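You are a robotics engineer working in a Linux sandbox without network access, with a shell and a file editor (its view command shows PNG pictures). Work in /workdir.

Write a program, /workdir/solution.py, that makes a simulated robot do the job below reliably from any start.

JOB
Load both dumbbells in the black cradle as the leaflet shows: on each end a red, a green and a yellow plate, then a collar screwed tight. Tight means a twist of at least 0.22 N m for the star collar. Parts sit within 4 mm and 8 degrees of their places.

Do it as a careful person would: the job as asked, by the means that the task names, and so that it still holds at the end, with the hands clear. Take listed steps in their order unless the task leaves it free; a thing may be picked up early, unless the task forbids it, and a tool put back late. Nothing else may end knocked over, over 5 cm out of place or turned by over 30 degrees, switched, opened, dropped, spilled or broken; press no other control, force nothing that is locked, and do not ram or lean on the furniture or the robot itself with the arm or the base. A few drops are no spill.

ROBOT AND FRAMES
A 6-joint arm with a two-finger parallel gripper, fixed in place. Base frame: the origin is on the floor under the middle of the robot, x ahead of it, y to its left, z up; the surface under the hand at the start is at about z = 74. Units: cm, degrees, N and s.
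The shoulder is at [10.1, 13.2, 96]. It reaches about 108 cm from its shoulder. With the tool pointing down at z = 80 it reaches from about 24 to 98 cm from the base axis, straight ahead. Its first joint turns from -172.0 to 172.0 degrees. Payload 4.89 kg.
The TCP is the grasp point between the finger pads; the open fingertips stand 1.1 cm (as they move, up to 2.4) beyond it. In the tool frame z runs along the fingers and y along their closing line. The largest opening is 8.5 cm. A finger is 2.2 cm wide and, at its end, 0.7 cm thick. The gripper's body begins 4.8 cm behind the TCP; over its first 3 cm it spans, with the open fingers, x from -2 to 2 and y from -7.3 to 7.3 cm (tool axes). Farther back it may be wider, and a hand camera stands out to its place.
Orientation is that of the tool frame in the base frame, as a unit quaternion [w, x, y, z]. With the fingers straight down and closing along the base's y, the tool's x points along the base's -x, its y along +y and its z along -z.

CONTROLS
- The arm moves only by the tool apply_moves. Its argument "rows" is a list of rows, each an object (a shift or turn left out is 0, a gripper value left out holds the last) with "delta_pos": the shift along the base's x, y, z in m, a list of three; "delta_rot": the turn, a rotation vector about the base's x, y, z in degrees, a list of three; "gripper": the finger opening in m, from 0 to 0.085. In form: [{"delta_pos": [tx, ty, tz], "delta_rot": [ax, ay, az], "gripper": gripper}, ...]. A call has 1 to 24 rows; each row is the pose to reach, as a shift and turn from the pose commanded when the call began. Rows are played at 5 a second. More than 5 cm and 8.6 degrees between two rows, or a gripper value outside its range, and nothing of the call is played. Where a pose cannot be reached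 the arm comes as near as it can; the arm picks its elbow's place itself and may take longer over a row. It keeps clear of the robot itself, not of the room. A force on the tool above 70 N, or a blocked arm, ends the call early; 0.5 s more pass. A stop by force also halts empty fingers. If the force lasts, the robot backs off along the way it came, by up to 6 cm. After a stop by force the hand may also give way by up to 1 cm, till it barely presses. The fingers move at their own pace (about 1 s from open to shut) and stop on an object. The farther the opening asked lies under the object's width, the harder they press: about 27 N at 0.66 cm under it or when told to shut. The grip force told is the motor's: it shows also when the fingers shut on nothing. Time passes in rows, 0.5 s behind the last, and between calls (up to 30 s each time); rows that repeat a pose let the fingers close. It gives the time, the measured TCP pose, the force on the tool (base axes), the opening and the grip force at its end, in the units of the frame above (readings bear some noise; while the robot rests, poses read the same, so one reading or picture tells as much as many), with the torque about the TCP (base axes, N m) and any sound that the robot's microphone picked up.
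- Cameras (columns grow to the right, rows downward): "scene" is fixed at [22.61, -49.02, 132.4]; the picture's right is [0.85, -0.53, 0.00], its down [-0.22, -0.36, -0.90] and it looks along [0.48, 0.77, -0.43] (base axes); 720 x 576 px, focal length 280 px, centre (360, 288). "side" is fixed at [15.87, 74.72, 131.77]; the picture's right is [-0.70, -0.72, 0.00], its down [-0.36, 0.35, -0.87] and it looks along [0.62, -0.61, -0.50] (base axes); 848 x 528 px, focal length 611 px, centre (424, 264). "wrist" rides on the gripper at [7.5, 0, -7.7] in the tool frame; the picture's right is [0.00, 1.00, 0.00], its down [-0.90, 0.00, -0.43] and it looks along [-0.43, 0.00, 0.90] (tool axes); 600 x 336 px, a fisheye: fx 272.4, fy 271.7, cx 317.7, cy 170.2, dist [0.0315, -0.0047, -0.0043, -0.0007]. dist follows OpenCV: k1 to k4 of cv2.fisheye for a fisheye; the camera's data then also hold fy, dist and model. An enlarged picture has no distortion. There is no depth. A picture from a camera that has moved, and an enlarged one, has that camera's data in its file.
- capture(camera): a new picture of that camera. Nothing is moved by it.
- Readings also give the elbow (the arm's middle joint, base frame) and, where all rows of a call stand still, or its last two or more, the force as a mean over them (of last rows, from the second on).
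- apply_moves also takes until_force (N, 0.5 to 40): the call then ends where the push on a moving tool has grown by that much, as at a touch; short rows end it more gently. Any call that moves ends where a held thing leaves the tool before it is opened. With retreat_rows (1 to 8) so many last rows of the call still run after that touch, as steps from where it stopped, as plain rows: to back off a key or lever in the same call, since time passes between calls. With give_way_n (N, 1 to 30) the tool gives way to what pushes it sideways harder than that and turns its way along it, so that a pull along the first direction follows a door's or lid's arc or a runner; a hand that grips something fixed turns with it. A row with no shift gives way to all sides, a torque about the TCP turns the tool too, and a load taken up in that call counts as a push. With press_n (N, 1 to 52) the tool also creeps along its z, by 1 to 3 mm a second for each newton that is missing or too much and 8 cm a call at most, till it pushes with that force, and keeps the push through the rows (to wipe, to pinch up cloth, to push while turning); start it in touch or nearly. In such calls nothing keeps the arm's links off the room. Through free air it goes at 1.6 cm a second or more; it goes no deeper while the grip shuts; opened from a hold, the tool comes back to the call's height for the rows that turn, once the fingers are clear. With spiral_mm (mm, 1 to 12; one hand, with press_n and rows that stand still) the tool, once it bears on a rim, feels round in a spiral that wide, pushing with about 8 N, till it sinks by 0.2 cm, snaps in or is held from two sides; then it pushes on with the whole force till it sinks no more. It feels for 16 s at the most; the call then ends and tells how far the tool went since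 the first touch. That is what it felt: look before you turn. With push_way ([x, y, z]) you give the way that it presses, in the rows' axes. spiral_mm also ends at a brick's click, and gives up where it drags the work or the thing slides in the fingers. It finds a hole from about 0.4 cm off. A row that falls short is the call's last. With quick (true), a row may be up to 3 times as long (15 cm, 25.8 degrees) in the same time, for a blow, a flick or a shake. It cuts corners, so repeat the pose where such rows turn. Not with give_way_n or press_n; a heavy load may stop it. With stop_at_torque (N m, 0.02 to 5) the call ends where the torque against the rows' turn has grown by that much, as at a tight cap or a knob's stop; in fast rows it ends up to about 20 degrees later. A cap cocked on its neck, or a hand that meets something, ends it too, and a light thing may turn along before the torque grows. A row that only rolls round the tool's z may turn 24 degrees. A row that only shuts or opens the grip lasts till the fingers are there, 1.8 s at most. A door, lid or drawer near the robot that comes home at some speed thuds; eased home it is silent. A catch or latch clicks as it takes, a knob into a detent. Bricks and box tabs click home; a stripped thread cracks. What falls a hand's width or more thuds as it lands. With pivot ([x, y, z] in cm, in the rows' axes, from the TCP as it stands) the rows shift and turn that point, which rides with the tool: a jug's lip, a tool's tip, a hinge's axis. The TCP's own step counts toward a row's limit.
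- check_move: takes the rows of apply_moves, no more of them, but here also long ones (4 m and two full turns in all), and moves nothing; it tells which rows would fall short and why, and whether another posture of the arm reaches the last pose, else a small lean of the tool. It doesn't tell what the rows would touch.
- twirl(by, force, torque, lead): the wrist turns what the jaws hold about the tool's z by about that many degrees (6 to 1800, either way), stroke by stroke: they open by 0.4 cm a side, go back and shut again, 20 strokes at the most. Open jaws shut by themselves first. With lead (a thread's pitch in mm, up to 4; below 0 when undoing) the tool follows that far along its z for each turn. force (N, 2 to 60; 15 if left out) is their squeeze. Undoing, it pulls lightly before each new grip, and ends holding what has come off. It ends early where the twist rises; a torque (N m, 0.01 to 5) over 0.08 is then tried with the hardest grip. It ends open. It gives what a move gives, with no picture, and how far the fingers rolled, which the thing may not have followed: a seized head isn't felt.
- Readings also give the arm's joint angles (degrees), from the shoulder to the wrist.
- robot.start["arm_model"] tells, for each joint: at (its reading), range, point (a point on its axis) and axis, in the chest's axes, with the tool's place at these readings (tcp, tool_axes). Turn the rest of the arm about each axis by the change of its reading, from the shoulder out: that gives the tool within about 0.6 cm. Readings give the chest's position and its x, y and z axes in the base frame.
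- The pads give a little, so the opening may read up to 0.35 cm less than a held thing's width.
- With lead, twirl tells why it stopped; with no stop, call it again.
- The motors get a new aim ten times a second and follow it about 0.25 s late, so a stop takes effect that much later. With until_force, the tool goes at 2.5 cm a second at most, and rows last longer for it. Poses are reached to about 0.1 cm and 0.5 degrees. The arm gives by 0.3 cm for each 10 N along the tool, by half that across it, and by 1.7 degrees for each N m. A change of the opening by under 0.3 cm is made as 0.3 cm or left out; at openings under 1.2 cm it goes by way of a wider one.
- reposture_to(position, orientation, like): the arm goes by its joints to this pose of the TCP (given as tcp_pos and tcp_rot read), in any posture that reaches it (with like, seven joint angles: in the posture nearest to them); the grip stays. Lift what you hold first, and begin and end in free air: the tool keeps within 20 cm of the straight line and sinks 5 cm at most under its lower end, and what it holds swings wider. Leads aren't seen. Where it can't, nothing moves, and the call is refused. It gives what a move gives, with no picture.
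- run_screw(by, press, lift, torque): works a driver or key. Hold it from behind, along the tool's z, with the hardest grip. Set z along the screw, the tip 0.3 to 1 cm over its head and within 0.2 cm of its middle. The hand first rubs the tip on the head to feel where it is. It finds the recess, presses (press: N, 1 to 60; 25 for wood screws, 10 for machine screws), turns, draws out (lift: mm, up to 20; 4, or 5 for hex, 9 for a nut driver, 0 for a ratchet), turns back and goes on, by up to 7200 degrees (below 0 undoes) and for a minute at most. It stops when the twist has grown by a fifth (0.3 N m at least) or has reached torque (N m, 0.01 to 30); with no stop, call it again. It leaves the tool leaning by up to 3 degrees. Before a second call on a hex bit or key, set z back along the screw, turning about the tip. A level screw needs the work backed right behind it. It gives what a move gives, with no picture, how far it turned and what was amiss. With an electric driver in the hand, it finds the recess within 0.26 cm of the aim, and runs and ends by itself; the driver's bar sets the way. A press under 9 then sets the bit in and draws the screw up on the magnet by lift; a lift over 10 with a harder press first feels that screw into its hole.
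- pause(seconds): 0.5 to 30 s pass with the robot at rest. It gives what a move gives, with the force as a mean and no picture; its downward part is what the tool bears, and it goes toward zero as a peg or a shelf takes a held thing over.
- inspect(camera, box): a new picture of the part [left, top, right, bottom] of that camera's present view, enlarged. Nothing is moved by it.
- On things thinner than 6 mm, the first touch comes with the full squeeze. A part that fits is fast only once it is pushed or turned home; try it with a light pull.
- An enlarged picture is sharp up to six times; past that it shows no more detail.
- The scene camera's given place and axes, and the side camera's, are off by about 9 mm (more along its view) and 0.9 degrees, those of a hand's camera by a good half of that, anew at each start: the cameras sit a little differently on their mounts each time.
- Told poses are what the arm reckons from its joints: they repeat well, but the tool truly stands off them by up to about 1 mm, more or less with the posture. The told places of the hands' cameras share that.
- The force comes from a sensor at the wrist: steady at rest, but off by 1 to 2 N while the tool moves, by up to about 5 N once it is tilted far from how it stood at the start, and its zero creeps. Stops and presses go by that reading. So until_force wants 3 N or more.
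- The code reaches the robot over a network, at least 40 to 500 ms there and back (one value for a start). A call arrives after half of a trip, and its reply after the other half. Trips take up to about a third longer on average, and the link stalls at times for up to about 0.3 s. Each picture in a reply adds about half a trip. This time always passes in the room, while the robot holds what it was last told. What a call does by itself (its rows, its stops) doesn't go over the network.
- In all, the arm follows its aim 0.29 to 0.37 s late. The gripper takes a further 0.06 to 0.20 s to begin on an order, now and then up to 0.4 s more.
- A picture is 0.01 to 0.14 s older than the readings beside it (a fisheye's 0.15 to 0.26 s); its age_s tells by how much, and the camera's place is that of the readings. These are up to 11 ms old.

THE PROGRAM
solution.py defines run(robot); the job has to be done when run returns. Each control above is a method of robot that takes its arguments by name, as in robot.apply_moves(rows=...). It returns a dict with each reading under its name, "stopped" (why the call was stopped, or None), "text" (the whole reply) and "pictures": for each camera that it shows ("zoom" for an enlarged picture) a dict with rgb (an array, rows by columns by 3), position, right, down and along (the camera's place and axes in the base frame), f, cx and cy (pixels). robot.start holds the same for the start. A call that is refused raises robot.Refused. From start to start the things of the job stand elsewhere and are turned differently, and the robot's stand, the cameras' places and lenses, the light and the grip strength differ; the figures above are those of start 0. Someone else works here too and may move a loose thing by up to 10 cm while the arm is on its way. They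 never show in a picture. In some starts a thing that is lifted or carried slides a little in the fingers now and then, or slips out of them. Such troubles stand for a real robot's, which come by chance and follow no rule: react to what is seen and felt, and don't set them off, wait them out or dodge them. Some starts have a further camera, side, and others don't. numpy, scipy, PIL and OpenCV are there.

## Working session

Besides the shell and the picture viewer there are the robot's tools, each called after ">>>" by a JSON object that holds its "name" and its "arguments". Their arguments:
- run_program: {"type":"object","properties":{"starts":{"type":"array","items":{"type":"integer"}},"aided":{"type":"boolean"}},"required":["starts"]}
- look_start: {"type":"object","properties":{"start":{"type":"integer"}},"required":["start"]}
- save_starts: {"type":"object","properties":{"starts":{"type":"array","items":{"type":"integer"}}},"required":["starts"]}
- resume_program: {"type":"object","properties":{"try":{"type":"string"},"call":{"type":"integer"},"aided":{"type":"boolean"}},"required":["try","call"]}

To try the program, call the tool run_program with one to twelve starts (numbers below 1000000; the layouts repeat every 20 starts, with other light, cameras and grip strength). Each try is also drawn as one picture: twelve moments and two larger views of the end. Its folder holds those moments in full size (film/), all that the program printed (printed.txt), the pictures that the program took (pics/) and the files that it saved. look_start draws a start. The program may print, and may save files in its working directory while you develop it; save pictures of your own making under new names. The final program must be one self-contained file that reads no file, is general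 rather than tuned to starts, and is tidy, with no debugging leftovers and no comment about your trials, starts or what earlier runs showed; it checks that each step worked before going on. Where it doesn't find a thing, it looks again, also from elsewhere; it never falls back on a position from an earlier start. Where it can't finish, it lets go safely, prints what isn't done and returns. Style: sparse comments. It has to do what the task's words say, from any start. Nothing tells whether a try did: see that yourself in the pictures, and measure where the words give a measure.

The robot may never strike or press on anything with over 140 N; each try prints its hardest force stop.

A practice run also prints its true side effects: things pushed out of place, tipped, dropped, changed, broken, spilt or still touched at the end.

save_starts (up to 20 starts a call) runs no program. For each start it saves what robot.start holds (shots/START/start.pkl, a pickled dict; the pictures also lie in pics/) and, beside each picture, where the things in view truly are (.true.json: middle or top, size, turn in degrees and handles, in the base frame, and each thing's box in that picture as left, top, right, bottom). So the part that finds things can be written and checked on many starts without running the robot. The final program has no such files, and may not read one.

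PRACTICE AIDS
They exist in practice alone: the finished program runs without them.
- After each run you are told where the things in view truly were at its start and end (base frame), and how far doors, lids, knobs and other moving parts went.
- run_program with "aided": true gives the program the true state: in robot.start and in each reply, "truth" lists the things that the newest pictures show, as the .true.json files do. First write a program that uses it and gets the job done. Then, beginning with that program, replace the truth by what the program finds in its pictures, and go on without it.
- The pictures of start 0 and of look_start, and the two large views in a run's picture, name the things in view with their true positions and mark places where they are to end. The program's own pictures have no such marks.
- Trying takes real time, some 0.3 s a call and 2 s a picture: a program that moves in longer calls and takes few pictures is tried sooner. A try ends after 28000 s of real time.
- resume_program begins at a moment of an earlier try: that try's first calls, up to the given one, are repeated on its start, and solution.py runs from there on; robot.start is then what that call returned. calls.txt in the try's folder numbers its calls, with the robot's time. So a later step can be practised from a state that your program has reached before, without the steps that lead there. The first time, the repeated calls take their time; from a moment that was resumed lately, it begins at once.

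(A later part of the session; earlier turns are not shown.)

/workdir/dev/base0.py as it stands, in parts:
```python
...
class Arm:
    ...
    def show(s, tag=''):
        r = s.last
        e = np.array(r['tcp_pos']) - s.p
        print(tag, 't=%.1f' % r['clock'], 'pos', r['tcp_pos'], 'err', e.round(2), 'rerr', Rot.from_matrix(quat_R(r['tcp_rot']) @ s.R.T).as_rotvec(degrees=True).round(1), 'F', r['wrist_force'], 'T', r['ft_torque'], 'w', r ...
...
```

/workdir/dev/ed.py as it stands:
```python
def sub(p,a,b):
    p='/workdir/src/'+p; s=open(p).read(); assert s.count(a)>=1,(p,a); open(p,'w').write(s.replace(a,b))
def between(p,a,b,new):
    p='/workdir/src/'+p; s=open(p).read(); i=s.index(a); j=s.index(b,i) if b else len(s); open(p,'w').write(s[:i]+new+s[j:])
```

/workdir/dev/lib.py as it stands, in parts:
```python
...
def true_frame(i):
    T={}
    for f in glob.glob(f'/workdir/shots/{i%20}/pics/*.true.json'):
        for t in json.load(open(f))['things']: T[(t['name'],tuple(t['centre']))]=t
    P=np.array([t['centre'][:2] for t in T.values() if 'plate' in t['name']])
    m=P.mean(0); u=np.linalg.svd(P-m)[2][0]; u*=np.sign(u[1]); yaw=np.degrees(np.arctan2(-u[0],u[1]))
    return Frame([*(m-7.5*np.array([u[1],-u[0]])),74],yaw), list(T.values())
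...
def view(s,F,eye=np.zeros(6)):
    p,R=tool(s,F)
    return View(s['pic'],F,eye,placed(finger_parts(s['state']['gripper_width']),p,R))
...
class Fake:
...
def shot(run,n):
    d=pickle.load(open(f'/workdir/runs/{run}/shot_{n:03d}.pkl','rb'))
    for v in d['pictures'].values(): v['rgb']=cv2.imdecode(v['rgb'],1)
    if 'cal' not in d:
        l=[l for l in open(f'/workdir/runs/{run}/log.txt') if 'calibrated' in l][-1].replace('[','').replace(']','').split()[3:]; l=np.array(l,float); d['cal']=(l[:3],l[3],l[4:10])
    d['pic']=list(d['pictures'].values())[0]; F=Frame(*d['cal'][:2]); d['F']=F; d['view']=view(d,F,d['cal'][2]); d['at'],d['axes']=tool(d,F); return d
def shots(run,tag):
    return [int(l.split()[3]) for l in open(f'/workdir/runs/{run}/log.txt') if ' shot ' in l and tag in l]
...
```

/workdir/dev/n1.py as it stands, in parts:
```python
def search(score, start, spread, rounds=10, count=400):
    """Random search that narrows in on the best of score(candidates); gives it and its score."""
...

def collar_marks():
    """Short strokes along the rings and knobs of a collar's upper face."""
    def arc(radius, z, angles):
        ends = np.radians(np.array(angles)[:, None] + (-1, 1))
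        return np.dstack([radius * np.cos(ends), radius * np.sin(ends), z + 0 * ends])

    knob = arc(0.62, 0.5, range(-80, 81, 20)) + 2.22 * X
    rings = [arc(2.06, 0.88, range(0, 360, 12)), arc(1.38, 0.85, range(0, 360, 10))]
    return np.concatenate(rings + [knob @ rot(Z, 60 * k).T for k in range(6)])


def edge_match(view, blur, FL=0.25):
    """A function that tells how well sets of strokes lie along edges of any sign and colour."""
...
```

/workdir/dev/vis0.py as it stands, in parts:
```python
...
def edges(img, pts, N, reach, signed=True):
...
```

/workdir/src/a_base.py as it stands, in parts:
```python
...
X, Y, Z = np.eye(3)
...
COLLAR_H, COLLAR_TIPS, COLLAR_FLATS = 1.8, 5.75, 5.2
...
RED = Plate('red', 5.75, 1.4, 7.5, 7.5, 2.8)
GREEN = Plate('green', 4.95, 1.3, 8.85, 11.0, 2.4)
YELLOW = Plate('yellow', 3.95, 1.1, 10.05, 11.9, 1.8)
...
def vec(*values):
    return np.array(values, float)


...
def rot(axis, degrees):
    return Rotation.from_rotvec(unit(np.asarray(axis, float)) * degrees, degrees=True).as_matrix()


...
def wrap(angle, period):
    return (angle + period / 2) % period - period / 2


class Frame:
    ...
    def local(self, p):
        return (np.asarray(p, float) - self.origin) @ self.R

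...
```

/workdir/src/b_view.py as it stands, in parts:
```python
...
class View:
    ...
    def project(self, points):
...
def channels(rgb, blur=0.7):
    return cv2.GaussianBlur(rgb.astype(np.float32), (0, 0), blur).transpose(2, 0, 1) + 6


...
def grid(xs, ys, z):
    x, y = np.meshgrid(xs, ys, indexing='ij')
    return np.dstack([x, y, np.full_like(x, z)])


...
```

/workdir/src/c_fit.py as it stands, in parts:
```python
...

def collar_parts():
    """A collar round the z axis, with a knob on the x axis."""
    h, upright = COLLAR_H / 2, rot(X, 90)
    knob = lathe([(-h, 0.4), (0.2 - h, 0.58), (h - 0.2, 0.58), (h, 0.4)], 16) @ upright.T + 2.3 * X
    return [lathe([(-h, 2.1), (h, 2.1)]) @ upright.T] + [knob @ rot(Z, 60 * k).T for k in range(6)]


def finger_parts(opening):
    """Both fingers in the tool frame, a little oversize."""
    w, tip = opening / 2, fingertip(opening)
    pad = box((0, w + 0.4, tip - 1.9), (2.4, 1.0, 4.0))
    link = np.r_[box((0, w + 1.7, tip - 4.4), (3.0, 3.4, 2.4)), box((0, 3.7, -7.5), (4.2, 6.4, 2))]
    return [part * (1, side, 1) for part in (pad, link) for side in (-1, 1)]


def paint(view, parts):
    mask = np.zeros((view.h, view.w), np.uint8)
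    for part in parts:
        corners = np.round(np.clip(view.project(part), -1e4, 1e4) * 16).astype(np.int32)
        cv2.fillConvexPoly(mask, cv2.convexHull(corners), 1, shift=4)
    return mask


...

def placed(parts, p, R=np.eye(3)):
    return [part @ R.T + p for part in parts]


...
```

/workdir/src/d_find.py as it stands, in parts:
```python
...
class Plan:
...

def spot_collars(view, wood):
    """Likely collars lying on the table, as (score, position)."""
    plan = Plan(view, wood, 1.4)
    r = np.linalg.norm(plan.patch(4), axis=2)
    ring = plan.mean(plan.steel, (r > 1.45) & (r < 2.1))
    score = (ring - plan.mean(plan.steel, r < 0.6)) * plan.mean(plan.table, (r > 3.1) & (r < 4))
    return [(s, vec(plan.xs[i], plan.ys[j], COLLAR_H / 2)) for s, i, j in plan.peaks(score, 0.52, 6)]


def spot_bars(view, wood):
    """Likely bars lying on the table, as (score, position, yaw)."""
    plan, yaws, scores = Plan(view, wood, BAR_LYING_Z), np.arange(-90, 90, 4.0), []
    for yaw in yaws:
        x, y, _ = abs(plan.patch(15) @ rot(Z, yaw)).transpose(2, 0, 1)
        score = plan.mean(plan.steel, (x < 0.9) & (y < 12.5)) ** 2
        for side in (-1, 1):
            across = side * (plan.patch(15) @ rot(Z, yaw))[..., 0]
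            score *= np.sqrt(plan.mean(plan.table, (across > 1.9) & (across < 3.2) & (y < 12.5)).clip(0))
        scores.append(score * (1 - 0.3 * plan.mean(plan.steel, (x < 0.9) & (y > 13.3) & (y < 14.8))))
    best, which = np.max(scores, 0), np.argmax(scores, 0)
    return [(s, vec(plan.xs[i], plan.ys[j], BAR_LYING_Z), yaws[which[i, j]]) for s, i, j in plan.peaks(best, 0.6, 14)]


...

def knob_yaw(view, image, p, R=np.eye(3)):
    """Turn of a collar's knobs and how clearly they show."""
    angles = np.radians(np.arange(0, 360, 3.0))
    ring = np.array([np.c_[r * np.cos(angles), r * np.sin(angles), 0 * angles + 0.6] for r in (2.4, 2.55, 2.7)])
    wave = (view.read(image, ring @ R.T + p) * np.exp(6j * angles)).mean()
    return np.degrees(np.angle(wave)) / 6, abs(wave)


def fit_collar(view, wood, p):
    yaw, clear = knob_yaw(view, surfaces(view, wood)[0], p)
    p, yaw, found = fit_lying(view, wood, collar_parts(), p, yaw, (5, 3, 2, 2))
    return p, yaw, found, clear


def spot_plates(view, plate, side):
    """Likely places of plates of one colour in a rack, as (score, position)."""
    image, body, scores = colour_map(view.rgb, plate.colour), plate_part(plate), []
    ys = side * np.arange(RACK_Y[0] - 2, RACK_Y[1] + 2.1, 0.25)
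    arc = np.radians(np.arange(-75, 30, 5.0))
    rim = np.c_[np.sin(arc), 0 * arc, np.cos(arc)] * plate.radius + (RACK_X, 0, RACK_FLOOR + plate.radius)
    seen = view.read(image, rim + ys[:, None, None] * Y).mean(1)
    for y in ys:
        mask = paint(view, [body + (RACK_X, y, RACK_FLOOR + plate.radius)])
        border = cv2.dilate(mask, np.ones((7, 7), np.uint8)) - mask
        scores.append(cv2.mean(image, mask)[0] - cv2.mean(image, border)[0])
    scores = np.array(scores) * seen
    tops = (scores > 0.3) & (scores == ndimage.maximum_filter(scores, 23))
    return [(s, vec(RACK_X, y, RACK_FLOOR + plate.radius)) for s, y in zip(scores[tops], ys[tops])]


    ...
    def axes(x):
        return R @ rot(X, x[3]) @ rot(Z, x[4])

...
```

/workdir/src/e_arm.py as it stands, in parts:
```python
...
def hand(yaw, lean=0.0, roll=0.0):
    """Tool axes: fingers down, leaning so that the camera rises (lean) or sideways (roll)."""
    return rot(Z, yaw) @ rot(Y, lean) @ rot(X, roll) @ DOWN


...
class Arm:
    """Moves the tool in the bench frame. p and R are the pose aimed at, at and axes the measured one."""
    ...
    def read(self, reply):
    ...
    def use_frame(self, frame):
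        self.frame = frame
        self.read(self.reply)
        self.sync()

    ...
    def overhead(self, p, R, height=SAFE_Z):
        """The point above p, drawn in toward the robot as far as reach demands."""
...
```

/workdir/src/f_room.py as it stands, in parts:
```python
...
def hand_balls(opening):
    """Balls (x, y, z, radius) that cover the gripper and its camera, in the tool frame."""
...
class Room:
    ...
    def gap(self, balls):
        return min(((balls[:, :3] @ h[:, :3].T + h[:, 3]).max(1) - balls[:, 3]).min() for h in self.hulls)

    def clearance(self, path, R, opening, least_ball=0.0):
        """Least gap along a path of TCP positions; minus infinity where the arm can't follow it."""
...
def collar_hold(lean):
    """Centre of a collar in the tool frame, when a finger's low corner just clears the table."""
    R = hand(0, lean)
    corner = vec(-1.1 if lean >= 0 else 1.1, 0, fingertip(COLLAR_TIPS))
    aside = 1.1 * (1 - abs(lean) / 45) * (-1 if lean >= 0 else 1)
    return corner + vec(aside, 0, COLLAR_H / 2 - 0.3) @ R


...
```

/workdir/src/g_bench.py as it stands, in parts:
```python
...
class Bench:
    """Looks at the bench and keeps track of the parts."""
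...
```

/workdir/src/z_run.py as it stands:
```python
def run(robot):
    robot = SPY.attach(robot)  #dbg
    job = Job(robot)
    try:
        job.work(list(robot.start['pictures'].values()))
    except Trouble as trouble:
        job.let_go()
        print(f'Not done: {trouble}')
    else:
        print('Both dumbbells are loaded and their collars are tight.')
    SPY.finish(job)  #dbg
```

View /workdir/start0/pics/000_scene.png

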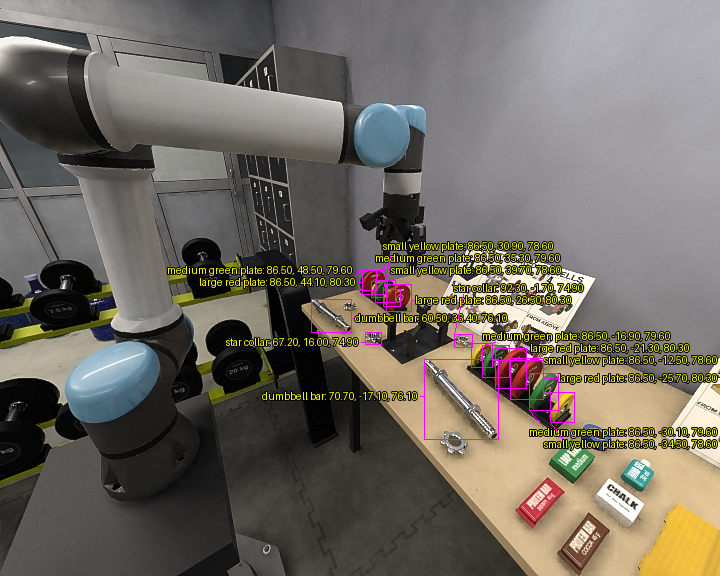

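```bash
cd /workdir && cat > dev/t23.py <<'E'
exec(open('/workdir/dev/lib.py').read())
def opts(yaw):
    for lean in(0,15,-15,30,-28,45,55):
        for turn in range(0,360,15):
            h=wrap(yaw+turn,360); R=hand(h,lean)
            for way in (Z,-R[:,2])[:1+(abs(lean)>10)]:
                yield R,collar_hold(lean),6.6,way,abs(h)/900+abs(lean)/300+0.1*(way is not Z)
for i,foot in((9,25),(17,21)):
    arm=Arm(Fake(i)); F,T=true_frame(i); arm.use_frame(F); b=Bench(arm); b.leaflet=(vec(foot,0,0),0)
    b.racked=[({'l':RED,'m':GREEN,'s':YELLOW}[t['name'][0]],F.local(t['centre'])) for t in T if 'plate' in t['name']]
    room=b.room(); t0=time.time(); print(i,F.origin)
    for x in(21,18,15,12,9,6,3,0):
        row=''
        for y in(-30,-22,-17,-14,-12,-10,-7,-4,0,4,7,10,12,14,17,22,30):
            p=vec(x,y,0.9)
            if room.gap(np.array([[x,y,.5,2.8]]))<0 or x>foot-3: row+='   . '; continue
            best=-9
            for R,hold,o,way,c in sorted(opts(7),key=lambda o:o[-1]):
                q=p-R@hold; bl=hand_balls(o); bl[:,:3]=bl[:,:3]@R.T+q
                if room.gap(bl)<max(best,-1): continue
                best=max(best,room.clearance([q,q+9*way,arm.overhead(q+9*way,R)],R,o))
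                if best>0.6: break
            row+='%5.1f'%best
        print('%3d'%x,row)
    print(time.time()-t0)
E
python3 dev/t23.py
```

```text
9 [84.  7. 74.]
 21  -0.3  0.7  1.8  1.8  0.6  0.6  0.8  1.2  0.8  0.7  0.9  0.7  1.0  1.1  0.1 -9.0 -9.0
 18  -9.0 -0.5  1.2  0.7  2.1  1.1  0.9  0.7  0.8  0.9  0.6  1.1  1.1  1.1 -0.0 -9.0 -9.0
 15  -9.0 -1.0  0.3  0.8  1.8  0.8 -0.2 -0.2 -0.3 -0.1 -0.4  0.1  0.5  0.4 -0.6 -9.0 -9.0
 12    .    .    .   1.8  0.7  0.8   .    .    .    .    .   0.1 -0.2 -0.3   .    .    . 
  9    .    .    .   0.3  0.6  0.5   .    .    .    .    .  -0.2  0.6 -0.1   .    .    . 
  6    .    .    .  -0.2  0.4  0.5   .    .    .    .    .   0.3  0.4 -0.3   .    .    . 
  3    .    .    .   1.2  1.0  0.6   .    .    .    .    .   0.3  0.7  0.5   .    .    . 
  0   0.7  1.7  1.2  1.0  1.0  0.8   .    .    .    .    .   0.9  0.8  0.9  1.0  1.0  1.4
161.7607798576355
17 [69.  2. 74.]
 21    .    .    .    .    .    .    .    .    .    .    .    .    .    .    .    .    . 
 18   0.8  0.6  1.5  1.6  1.6  1.6  0.8  0.6  0.3  0.5  0.7  1.5  1.6  1.6  0.8  0.2  0.7
 15   0.8  0.3  1.5  1.9  1.8  0.8  0.8  0.4  0.5  0.4  0.8  0.8  0.9  1.3  0.9  0.2  0.7
 12    .    .    .   0.9  0.7  0.7   .    .    .    .    .   0.7  0.9  0.9   .    .    . 
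  9    .    .    .   0.3  0.6  0.6   .    .    .    .    .   0.3  0.6 -0.1   .    .    . 
  6    .    .    .  -0.2  0.4  0.5   .    .    .    .    .   0.3  0.4 -0.3   .    .    . 
  3    .    .    .   1.2  1.0  0.6   .    .    .    .    .   0.3  0.7  0.5   .    .    . 
  0   0.7  1.7  1.2  1.0  1.0  0.8   .    .    .    .    .   0.9  0.8  0.9  1.0  1.0  1.4
5.741430997848511
```

```bash
cd /workdir && cat > /tmp/e2.py <<'E'
exec(open('/workdir/dev/ed.py').read())
between('c_fit.py','def collar_parts','def finger_parts','''def collar_marks():
    """Short strokes along the rings and knobs of the upper face of a collar that lies round the z axis."""
    def arc(radius, z, angles):
        ends = np.radians(np.array(angles)[:, None] + (-1, 1))
        return np.dstack([radius * np.cos(ends), radius * np.sin(ends), z + 0 * ends])

    knob = arc(0.62, 0.5, range(-80, 81, 20)) + 2.22 * X
    rings = [arc(2.06, 0.88, range(0, 360, 12)), arc(1.38, 0.85, range(0, 360, 10))]
    return np.concatenate(rings + [knob @ rot(Z, 60 * k).T for k in range(6)])


''')
sub('c_fit.py','def placed(','''def search(score, start, spread, rounds=6, count=400):
    """Random search that narrows in on the best of score(candidates); gives that one and its score."""
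    random, mean, scatter = np.random.default_rng(0), np.array(start, float), np.diag(np.square(spread, dtype=float))
    for _ in range(rounds):
        tried = np.r_[[mean], random.multivariate_normal(mean, scatter, count)]
        scores = score(tried)
        best = tried[np.argsort(-scores)[:count // 20]]
        mean, scatter = best.mean(0), 0.25 * scatter + np.cov(best.T)
    return tried[scores.argmax()], float(scores.max())


def edge_field(image, blur):
    """Direction of the edges, whatever their sign and colour, as a vector of twice their angle."""
    gy, gx = np.gradient(np.sqrt(channels(image, blur)) * blur, axis=(1, 2))
    return np.dstack([(gx * gx - gy * gy).sum(0), 2 * (gx * gy).sum(0)]) / ((gx * gx + gy * gy).sum(0) + 0.04)[..., None]


def placed(''')
between('d_find.py','def spot_collars','def spot_bars','''def spot_collars(view):
    """Places where the two rings of a lying collar's face seem to show."""
    cell = 0.125
    xs, ys, span = np.arange(-30, 30, cell), np.arange(-56, 50, cell), np.arange(-2.5, 2.51, cell)
    a, b = edge_field(view.read(view.rgb, grid(xs, ys, COLLAR_H)), 1.0).transpose(2, 0, 1)
    x, y, _ = grid(span, span, 0).transpose(2, 0, 1)
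    r, angle, score = np.hypot(x, y), np.arctan2(x, y), 1
    for radius in (1.38, 2.06):
        ring = (abs(r - radius) < 0.13) / (abs(r - radius) < 0.13).sum()
        score = score * (cv2.filter2D(a, -1, ring * np.cos(2 * angle)) + cv2.filter2D(b, -1, ring * np.sin(2 * angle))).clip(0)
    tops = np.argwhere((score > 0.06) & (score == ndimage.maximum_filter(score, 25)))
    return [vec(xs[i], ys[j], COLLAR_H / 2) for i, j in sorted(tops, key=lambda top: -score[tuple(top)])[:6]]


''')
between('d_find.py','def knob_yaw','def spot_plates','''def fit_collar(view, p, R=np.eye(3), spread=(0.4, 0.4, 20)):
    """Centre and turn of a collar whose axis is R's z, and how well its marks lie along edges."""
    marks, free, x = collar_marks(), 1 - paint(view, view.fingers), np.zeros(3)
    scale = 10 * np.linalg.norm(view.project(p + 0.1 * view.axes[0]) - view.project(p))

    def score(tried):
        turns = Rotation.from_rotvec(tried[:, 2:] * Z, degrees=True).as_matrix()
        strokes = (np.einsum('nij,mkj->nmki', turns, marks) + tried[:, None, None] * (1, 1, 0)) @ R.T + p
        du, dv = np.diff(view.project(strokes), axis=2)[:, :, 0].transpose(2, 0, 1)
        a, b = view.read(field, strokes.mean(2)).transpose(2, 0, 1)
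        return ((a * (dv * dv - du * du) - 2 * b * du * dv) / (du * du + dv * dv + 1e-12)).mean(1)

    for blur, share in ((0.15, 1), (0.06, 0.25)):
        field = edge_field(view.rgb, max(0.8, blur * scale)) * free[..., None]
        x, found = search(score, x, share * np.array(spread), 5, 200)
    return p + R @ (x * (1, 1, 0)), x[2], found


''')
E
python3 /tmp/e2.py && cat > dev/t24.py <<'E'
exec(open('/workdir/dev/lib.py').read())
t0=time.time(); nv=0
for run in ['013_start9','013_start5']+['015_start%d'%i for i in(0,4,6,7,13,16,17)]+['017_start3']:
    ss=[shot(run,n) for n in(6,7,9,10,11) if n!=7 or True]; F=shot(run,12)['F']; eye=shot(run,12)['cal'][2]
    ss=[s for s in [shot(run,n) for n in range(6,12)] if not s['zoom']]
    T={tuple(t['centre']) for s in ss for t in s['truth'] if 'collar' in t['name']}; T=[F.local(t) for t in T]
    best=np.zeros(len(T)); err=np.zeros(len(T)); false=[]
    for s in ss:
        v=view(s,F,eye); nv+=1
        for p in spot_collars(v):
            p,yaw,f=fit_collar(v,p)
            d=[np.linalg.norm((p-t)[:2]) for t in T]
            if min(d)<1.5:
                k=np.argmin(d)
                if f>best[k]: best[k]=f; err[k]=min(d)
            else: false.append((round(f,2),*p[:2].round().astype(int).tolist()))
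    print(run,best,err,sorted(false)[::-1][:3])
print((time.time()-t0)/nv)
for run in('015_start0','015_start4','015_start16'):
    for n in shots(run,'collar_in_hand'):
        s=shot(run,n); v=s['view']; hold=collar_hold(55)
        up=Z@hand(0,55); R=s['axes']@np.array([Y,np.cross(up,Y),up]).T
        T=[(s['F'].local(t['centre'])-s['at'])@s['axes'] for t in s['truth'] if 'collar' in t['name'] and np.linalg.norm(s['F'].local(t['centre'])-s['at'])<3]
        if not T: continue
        out=[]
        for k in range(2):
            h=hold+k*0.6*np.cross(up,Y)
            p,x,f=fit_collar(v,s['at']+s['axes']@h,R,(0.1,0.5,6))
            out+=[((p-s['at'])@s['axes']-T[0])@np.array([Y,np.cross(up,Y),up]).T,round(x),round(f,2)]
        print(*out,'nominal',(hold-T[0])@np.array([Y,np.cross(up,Y),up]).T)
E
python3 dev/t24.py
```

```text
Traceback (most recent call last):
  File "/workdir/dev/t24.py", line 5, in <module>
    ss=[s for s in [shot(run,n) for n in range(6,12)] if not s['zoom']]
                                                             ~^^^^^^^^
KeyError: 'zoom'
```

```bash
cd /workdir; ls src dev; wc -l src/*; cat build.sh; cat src/a_base.py src/b_view.py src/c_fit.py
```

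```text
dev:
base0.py
cal.pkl
coll.pkl
cr.npy
cr2.npy
dbg.py
ed.py
ex1.py
ex10.py
ex2.py
ex3.py
ex4.py
ex5.py
ex5h.py
ex6.py
ex7.py
ex8.py
ex9.py
exh.py
fitcr.py
fitcr2.py
fitp.py
kin0.py
lib.py
mont.py
n1.py
reach.py
survey.py
t1.py
t10.py
t11.py
t12.py
t13.py
t14.py
t15.py
t16.py
t17.py
t18.py
t19.py
t2.py
t20.py
t21.py
t22.py
t23.py
t24.py
t3.py
t4.py
t5.py
t6.py
t7.py
t8.py
t9.py
tri.py
vis0.py

src:
a_base.py
b_view.py
c_fit.py
d_find.py
e_arm.py
f_room.py
g_bench.py
h_job.py
z_run.py
   84 src/a_base.py
   98 src/b_view.py
  170 src/c_fit.py
  186 src/d_find.py
  173 src/e_arm.py
  103 src/f_room.py
  172 src/g_bench.py
  404 src/h_job.py
   11 src/z_run.py
 1401 total
#!/bin/bash
cd /workdir
if [ "$1" = final ]; then cat src/*.py | grep -v '#dbg$' > solution.py; else cat src/[a-y]_*.py dev/dbg.py ${2:-src/z_run.py} > solution.py; fi
python3 -m py_compile solution.py && wc -l solution.py
"""Loads two dumbbells in their cradle: bars, red, green and yellow plates, then the collars.

Lengths are in cm, angles in degrees. All work is done in the bench frame: its origin is on the
table top under the middle of the cradle, x points away from the robot and y runs along the bars.
"""
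from dataclasses import dataclass

import cv2
import numpy as np
from scipy import ndimage
from scipy.spatial import ConvexHull
from scipy.spatial.transform import Rotation

X, Y, Z = np.eye(3)
DOWN = np.diag([-1.0, 1.0, -1.0])
TABLE_GUESS = 74.0
CAMERA_AT = np.array([7.5, 0.0, -7.7])
CAMERA_TILT = 25.5
WIDE_ZOOM, PLATE_ZOOM, COLLAR_ZOOM = [190, 0, 446, 230], [198, 76, 438, 336], [208, 116, 428, 336]
SAFE_Z, COLLAR_LEAN, STIFFNESS = 23.0, 55.0, 45.0

BAR_X, AXIS_Z = 7.0, 10.5
BAR_HALF, FLANGE_D, BAR_LYING_Z = 13.1, 6.8, 2.1
BAR_WIDTHS, COLLAR_WIDTHS = (2.3, 3.1), (4.8, 6.1)
RACK_X, RACK_Y, RACK_FLOOR = 7.5, (19.5, 41.5), 0.6
COLLAR_H, COLLAR_TIPS, COLLAR_FLATS = 1.8, 5.75, 5.2
COLLAR_START, COLLAR_SEAT, PITCH = 13.25, 11.5, 0.6


@dataclass(frozen=True)
class Plate:
    colour: str
    radius: float
    thick: float
    seat: float
    release: float
    tips: float


RED = Plate('red', 5.75, 1.4, 7.5, 7.5, 2.8)
GREEN = Plate('green', 4.95, 1.3, 8.85, 11.0, 2.4)
YELLOW = Plate('yellow', 3.95, 1.1, 10.05, 11.9, 1.8)
PLATES = (RED, GREEN, YELLOW)
ENDS = [(x, side) for side in (1, -1) for x in (BAR_X, -BAR_X)]


class Trouble(Exception):
    """A step did not work out."""


def vec(*values):
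    return np.array(values, float)


def unit(v):
    return v / (np.linalg.norm(v) + 1e-12)


def rot(axis, degrees):
    return Rotation.from_rotvec(unit(np.asarray(axis, float)) * degrees, degrees=True).as_matrix()


def turn_between(a, b):
    return Rotation.from_matrix(b @ a.T).as_rotvec(degrees=True)


def wrap(angle, period):
    return (angle + period / 2) % period - period / 2


class Frame:
    def __init__(self, origin=(0, 0, TABLE_GUESS), yaw=0.0):
        self.origin, self.yaw, self.R = np.array(origin, float), yaw, rot(Z, yaw)

    def local(self, p):
        return (np.asarray(p, float) - self.origin) @ self.R

    def world(self, p):
        return np.asarray(p, float) @ self.R.T + self.origin

    def moved(self, shift, yaw=0.0):
        return Frame(self.world(shift), self.yaw + yaw)


# ---------------------------------------------------------------- pictures

class View:
    """A picture with its camera, placed in a frame; eye is the camera's mounting error."""

    def __init__(self, picture, frame, eye=np.zeros(6), fingers=()):
        self.fingers = fingers
        self.rgb = np.ascontiguousarray(picture['rgb'])
        self.h, self.w = self.rgb.shape[:2]
        u, _, vt = np.linalg.svd(np.array([picture[k] for k in ('right', 'down', 'along')], float))
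        self.told = frame.local(picture['position']), u @ vt @ frame.R
        self.f = vec(picture['f'], picture.get('fy', picture['f']))
        self.centre = vec(picture['cx'], picture['cy']) - 0.5
        self.dist = picture['dist'] if picture.get('model') == 'fisheye' else None
        self.mount(eye)

    def mount(self, eye):
        place, axes = self.told
        self.place = place + eye[:3] @ axes
        self.axes = Rotation.from_rotvec(eye[3:], degrees=True).as_matrix().T @ axes

    def rebase(self, shift, yaw):
        step = Frame(shift, yaw)
        self.told = step.local(self.told[0]), self.told[1] @ step.R
        self.fingers = [step.local(part) for part in self.fingers]

    def project(self, points):
        q = (np.asarray(points, float) - self.place) @ self.axes.T
        if self.dist is None:
            return q[..., :2] / np.maximum(q[..., 2:], 1e-2) * self.f + self.centre
        r = np.hypot(q[..., 0], q[..., 1]) + 1e-9
        t = np.arctan2(r, q[..., 2])
        bent = t * (1 + t * t * np.polyval(self.dist[::-1], np.minimum(t, 1.4) ** 2))
        return q[..., :2] * (bent / r)[..., None] * self.f + self.centre

    def inside(self, uv, margin=0):
        return ((uv >= margin) & (uv <= vec(self.w, self.h) - 1 - margin)).all(-1)

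    def read(self, image, points):
        """Values of an image of this view at a 2-D array of points; zero outside."""
        uv = np.clip(self.project(points), -1e4, 1e4).astype(np.float32)
        return cv2.remap(image, uv[..., 0], uv[..., 1], cv2.INTER_LINEAR)


def channels(rgb, blur=0.7):
    return cv2.GaussianBlur(rgb.astype(np.float32), (0, 0), blur).transpose(2, 0, 1) + 6


def ramp(value, low, high):
    return np.clip((value - low) / (high - low), 0, 1).astype(np.float32)


def colour_map(rgb, colour):
    r, g, b = channels(rgb)
    if colour == 'red':
        return ramp(r / np.maximum(g, b), 1.6, 2.2)
    if colour == 'green':
        return ramp(g / np.maximum(r, 0.9 * b), 1.15, 1.5)
    return ramp(np.minimum(r, g) / b, 1.9, 2.8) * ramp(g / r, 0.55, 0.68)


def grid(xs, ys, z):
    x, y = np.meshgrid(xs, ys, indexing='ij')
    return np.dstack([x, y, np.full_like(x, z)])


def find_bench(pictures, frame=Frame()):
    """Rough bench frame from the two rows of plates and the dark cradle between them."""
    xs, ys, half = np.arange(-40.0, 170), np.arange(-150.0, 151), 50
    red, green, dark, light = np.zeros((4, len(xs), len(ys)), np.float32)
    for picture in pictures:
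        view = View(picture, frame)
        value = channels(view.rgb)[0]
        level = np.percentile(value, 92)
        red += view.read(colour_map(view.rgb, 'red'), grid(xs, ys, 7.0))
        green += view.read(colour_map(view.rgb, 'green'), grid(xs, ys, 6.0))
        dark += view.read(ramp(value / level, 0.6, 0.35), grid(xs, ys, 0.5))
        light += view.read(ramp(value / level, 0.45, 0.7), grid(xs, ys, 0.0))
    maps = [m / len(pictures) for m in (red, green, dark, light)]
    cells = grid(np.arange(-half, half + 1.0), np.arange(-half, half + 1.0), 0)
    best = 0.0, None
    for yaw in np.arange(-90.0, 90.1, 2.5):
        x, y, _ = (cells @ rot(Z, yaw)).transpose(2, 0, 1)

        def mean(image, region):
            return np.maximum(cv2.filter2D(image, -1, region.astype(np.float32) / region.sum()), 0)

        score = mean(maps[2], (abs(x) < 11) & (abs(y) < 6)) ** 2
        score *= mean(maps[3], (x > -22) & (x < 12) & (abs(y) < 16) & ((abs(y) > 8) | (x < -13)))
        for side in (-1, 1):
            rack = (abs(x - RACK_X) < 4) & (side * y > RACK_Y[0] - 1) & (side * y < RACK_Y[1] + 1)
            score *= np.sqrt(mean(maps[0], rack) * mean(maps[1], rack))
        i, j = np.unravel_index(score.argmax(), score.shape)
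        if score[i, j] > best[0]:
            best = float(score[i, j]), frame.moved((xs[i], ys[j], 0), yaw)
    return best


# ---------------------------------------------------------------- shapes and outline fitting

def box(centre, size):
    corners = np.array([[i, j, k] for i in (-.5, .5) for j in (-.5, .5) for k in (-.5, .5)])
    return corners * size + centre


def lathe(profile, count=40):
    """Corners of a convex body round the y axis, from (y, radius) pairs."""
    angles = np.arange(count) * 2 * np.pi / count
    return np.concatenate([np.c_[r * np.cos(angles), np.full(count, y), r * np.sin(angles)] for y, r in profile])


def cradle_parts():
    parts = [box((0, 0, 0.365), (22.97, 12.98, 0.33))]
    for x in (-BAR_X, BAR_X):
        for y in (-4.9, 4.9):
            parts.append(box((x, y, 4.2), (2.68, 1.48, 7.3)))
            section = ((0, 7.83), (2.68, 7.83), (2.68, 10.78), (2.23, 10.78), (0, 8.55))
            parts += [np.array([(x + side * a, y + b, z) for a, z in section for b in (-0.78, 0.78)])
                      for side in (-1, 1)]
    return parts


def plate_part(plate, count=72):
    r, t, edge = plate.radius, plate.thick / 2, 0.2
    return lathe([(-t, r - edge), (edge - t, r), (t - edge, r), (t, r - edge)], count)


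def bar_parts():
    rod = lathe([(-BAR_HALF, 1.05), (0.2 - BAR_HALF, 1.25), (BAR_HALF - 0.2, 1.25), (BAR_HALF, 1.05)], 24)
    flanges = [lathe([(side * 6.0, 2.42), (side * FLANGE_D, 2.42)], 6) for side in (-1, 1)]
    return [rod, lathe([(-6, 1.4), (6, 1.4)], 24), *flanges]


def bar_shine():
    """The part of a bar that looks like steel from above; its flanks mirror the table."""
    rod = lathe([(-BAR_HALF, 0.7), (0.2 - BAR_HALF, 0.92), (BAR_HALF - 0.2, 0.92), (BAR_HALF, 0.7)], 16)
    flanges = [box((0, side * 6.4, 1.55), (2.5, 0.8, 1.1)) for side in (-1, 1)]
    return [rod, lathe([(-6, 1.17), (6, 1.17)], 16), *flanges]


def collar_marks():
    """Short strokes along the rings and knobs of the upper face of a collar that lies round the z axis."""
    def arc(radius, z, angles):
        ends = np.radians(np.array(angles)[:, None] + (-1, 1))
        return np.dstack([radius * np.cos(ends), radius * np.sin(ends), z + 0 * ends])

    knob = arc(0.62, 0.5, range(-80, 81, 20)) + 2.22 * X
    rings = [arc(2.06, 0.88, range(0, 360, 12)), arc(1.38, 0.85, range(0, 360, 10))]
    return np.concatenate(rings + [knob @ rot(Z, 60 * k).T for k in range(6)])


def finger_parts(opening):
    """Both fingers in the tool frame, a little oversize."""
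    w, tip = opening / 2, fingertip(opening)
    pad = box((0, w + 0.4, tip - 1.9), (2.4, 1.0, 4.0))
    link = np.r_[box((0, w + 1.7, tip - 4.4), (3.0, 3.4, 2.4)), box((0, 3.7, -7.5), (4.2, 6.4, 2))]
    return [part * (1, side, 1) for part in (pad, link) for side in (-1, 1)]


def paint(view, parts):
    mask = np.zeros((view.h, view.w), np.uint8)
    for part in parts:
        corners = np.round(np.clip(view.project(part), -1e4, 1e4) * 16).astype(np.int32)
        cv2.fillConvexPoly(mask, cv2.convexHull(corners), 1, shift=4)
    return mask


def outline(view, parts, cover=(), gap=5.0):
    """Points on the free outline of convex parts: each as two corners and a share, with its normal."""
    corners = np.concatenate(parts)
    uv = view.project(corners).astype(np.float32)
    rows, first = [], 0
    for part in parts:
        a = first + cv2.convexHull(uv[first:first + len(part)], returnPoints=False)[:, 0]
        b = np.roll(a, -1)
        side = uv[b] - uv[a]
        length = np.linalg.norm(side, axis=1) + 1e-9
        normal = np.c_[side[:, 1], -side[:, 0]] / length[:, None]
        normal *= np.sign(((uv[a] - uv[a].mean(0)) * normal).sum(1))[:, None]
        walked = np.r_[0, np.cumsum(length)]
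        at = np.arange(gap / 2, min(walked[-1], 6000), gap)
        k = np.searchsorted(walked, at, 'right') - 1
        rows.append((a[k], b[k], (at - walked[k]) / length[k], normal[k]))
        first += len(part)
    a, b, share, normal = map(np.concatenate, zip(*rows))
    points = view.project(corners[a] + (corners[b] - corners[a]) * share[:, None])
    free, taken = view.inside(points, 4), paint(view, [*parts, *cover])
    for step in (1.6, 4.5):
        u, v = np.clip(np.round(points + normal * step).astype(int), 0, [view.w - 1, view.h - 1]).T
        free &= taken[v, u] == 0
    return a[free], b[free], share[free], normal[free], points[free]


def find_edges(image, points, normals, reach):
    """Offset and height of the strongest rise along each normal."""
    steps = np.arange(-reach - 1, reach + 1.01, 0.5)
    across = normals[:, ::-1] * (-1, 1)
    profile = 0
    for shift in (-1.5, 0, 1.5):
        uv = ((points + shift * across)[:, None] + normals[:, None] * steps[:, None]).astype(np.float32)
        profile = profile + cv2.remap(image, uv[..., 0], uv[..., 1], cv2.INTER_LINEAR, None, cv2.BORDER_REPLICATE) / 3
    rise, steps, i = profile[:, 4:] - profile[:, :-4], steps[2:-2], np.arange(len(points))
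    k = np.argmax(rise * np.exp(-0.5 * (steps / reach) ** 2), 1)
    for _ in range(2):
        k = np.clip(k, 1, len(steps) - 2)
        k = k + (rise[i, k + 1] > rise[i, k]) - (rise[i, k - 1] > rise[i, k]).astype(int)
    k = np.clip(k, 1, len(steps) - 2)
    before, peak, after = rise[i, k - 1], rise[i, k], rise[i, k + 1]
    return steps[k] + np.clip(0.25 * (before - after) / np.minimum(before - 2 * peak + after, -1e-6), -.5, .5), peak


def fit_outline(shape, start, spread, views, images, reaches, floor, cover=()):
    """Fits shape(x) to edges that rise outward in the images; gives x and the share of outline found."""
    start, spread = np.array(start, float), np.array(spread, float)
    x, found = start.copy(), 0.0
    for reach in reaches:
        parts, seen = shape(x), []
        for view, image in zip(views, images):
            a, b, share, normals, points = outline(view, parts, [*view.fingers, *cover])
            if len(a):
                offset, height = find_edges(image, points, normals, reach)
                seen.append((view, a, b, share[:, None], normals, points + normals * offset[:, None], height))
        if not seen:
            return x, 0.0

        def misses(values):
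            corners = np.concatenate(shape(values))
            return np.concatenate([((view.project(corners[a] * (1 - t) + corners[b] * t) - edge) * n).sum(1)
                                   for view, a, b, t, n, edge, _ in seen])

        trust = ramp(np.concatenate([s[-1] for s in seen]), 0.5 * floor, 1.5 * floor)
        miss, step = misses(x), np.zeros(len(x))
        J = np.stack([(misses(x + nudge) - miss) / 1e-3 for nudge in np.eye(len(x)) * 1e-3], 1)
        for _ in range(8):
            weight = 0.1 * trust / (1 + ((miss + J @ step) / (0.15 * reach + 0.3)) ** 2)
            step = -np.linalg.solve(J.T @ (J * weight[:, None]) + np.diag(spread ** -2),
                                    J.T @ (weight * miss) + (x - start) / spread ** 2)
        x = x + step
        found = float((trust * (abs(miss + J @ step) < 1.5)).mean())
    return x, found


def search(score, start, spread, rounds=6, count=400):
    """Random search that narrows in on the best of score(candidates); gives that one and its score."""
    random, mean, scatter = np.random.default_rng(0), np.array(start, float), np.diag(np.square(spread, dtype=float))
    for _ in range(rounds):
        tried = np.r_[[mean], random.multivariate_normal(mean, scatter, count)]
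        scores = score(tried)
        best = tried[np.argsort(-scores)[:count // 20]]
        mean, scatter = best.mean(0), 0.25 * scatter + np.cov(best.T)
    return tried[scores.argmax()], float(scores.max())


def edge_field(image, blur):
    """Direction of the edges, whatever their sign and colour, as a vector of twice their angle."""
    gy, gx = np.gradient(np.sqrt(channels(image, blur)) * blur, axis=(1, 2))
    return np.dstack([(gx * gx - gy * gy).sum(0), 2 * (gx * gy).sum(0)]) / ((gx * gx + gy * gy).sum(0) + 0.04)[..., None]


def placed(parts, p, R=np.eye(3)):
    return [part @ R.T + p for part in parts]


def brightness(view):
    value = channels(view.rgb, 0.6).mean(0)
    return value / np.percentile(value, 80)
```

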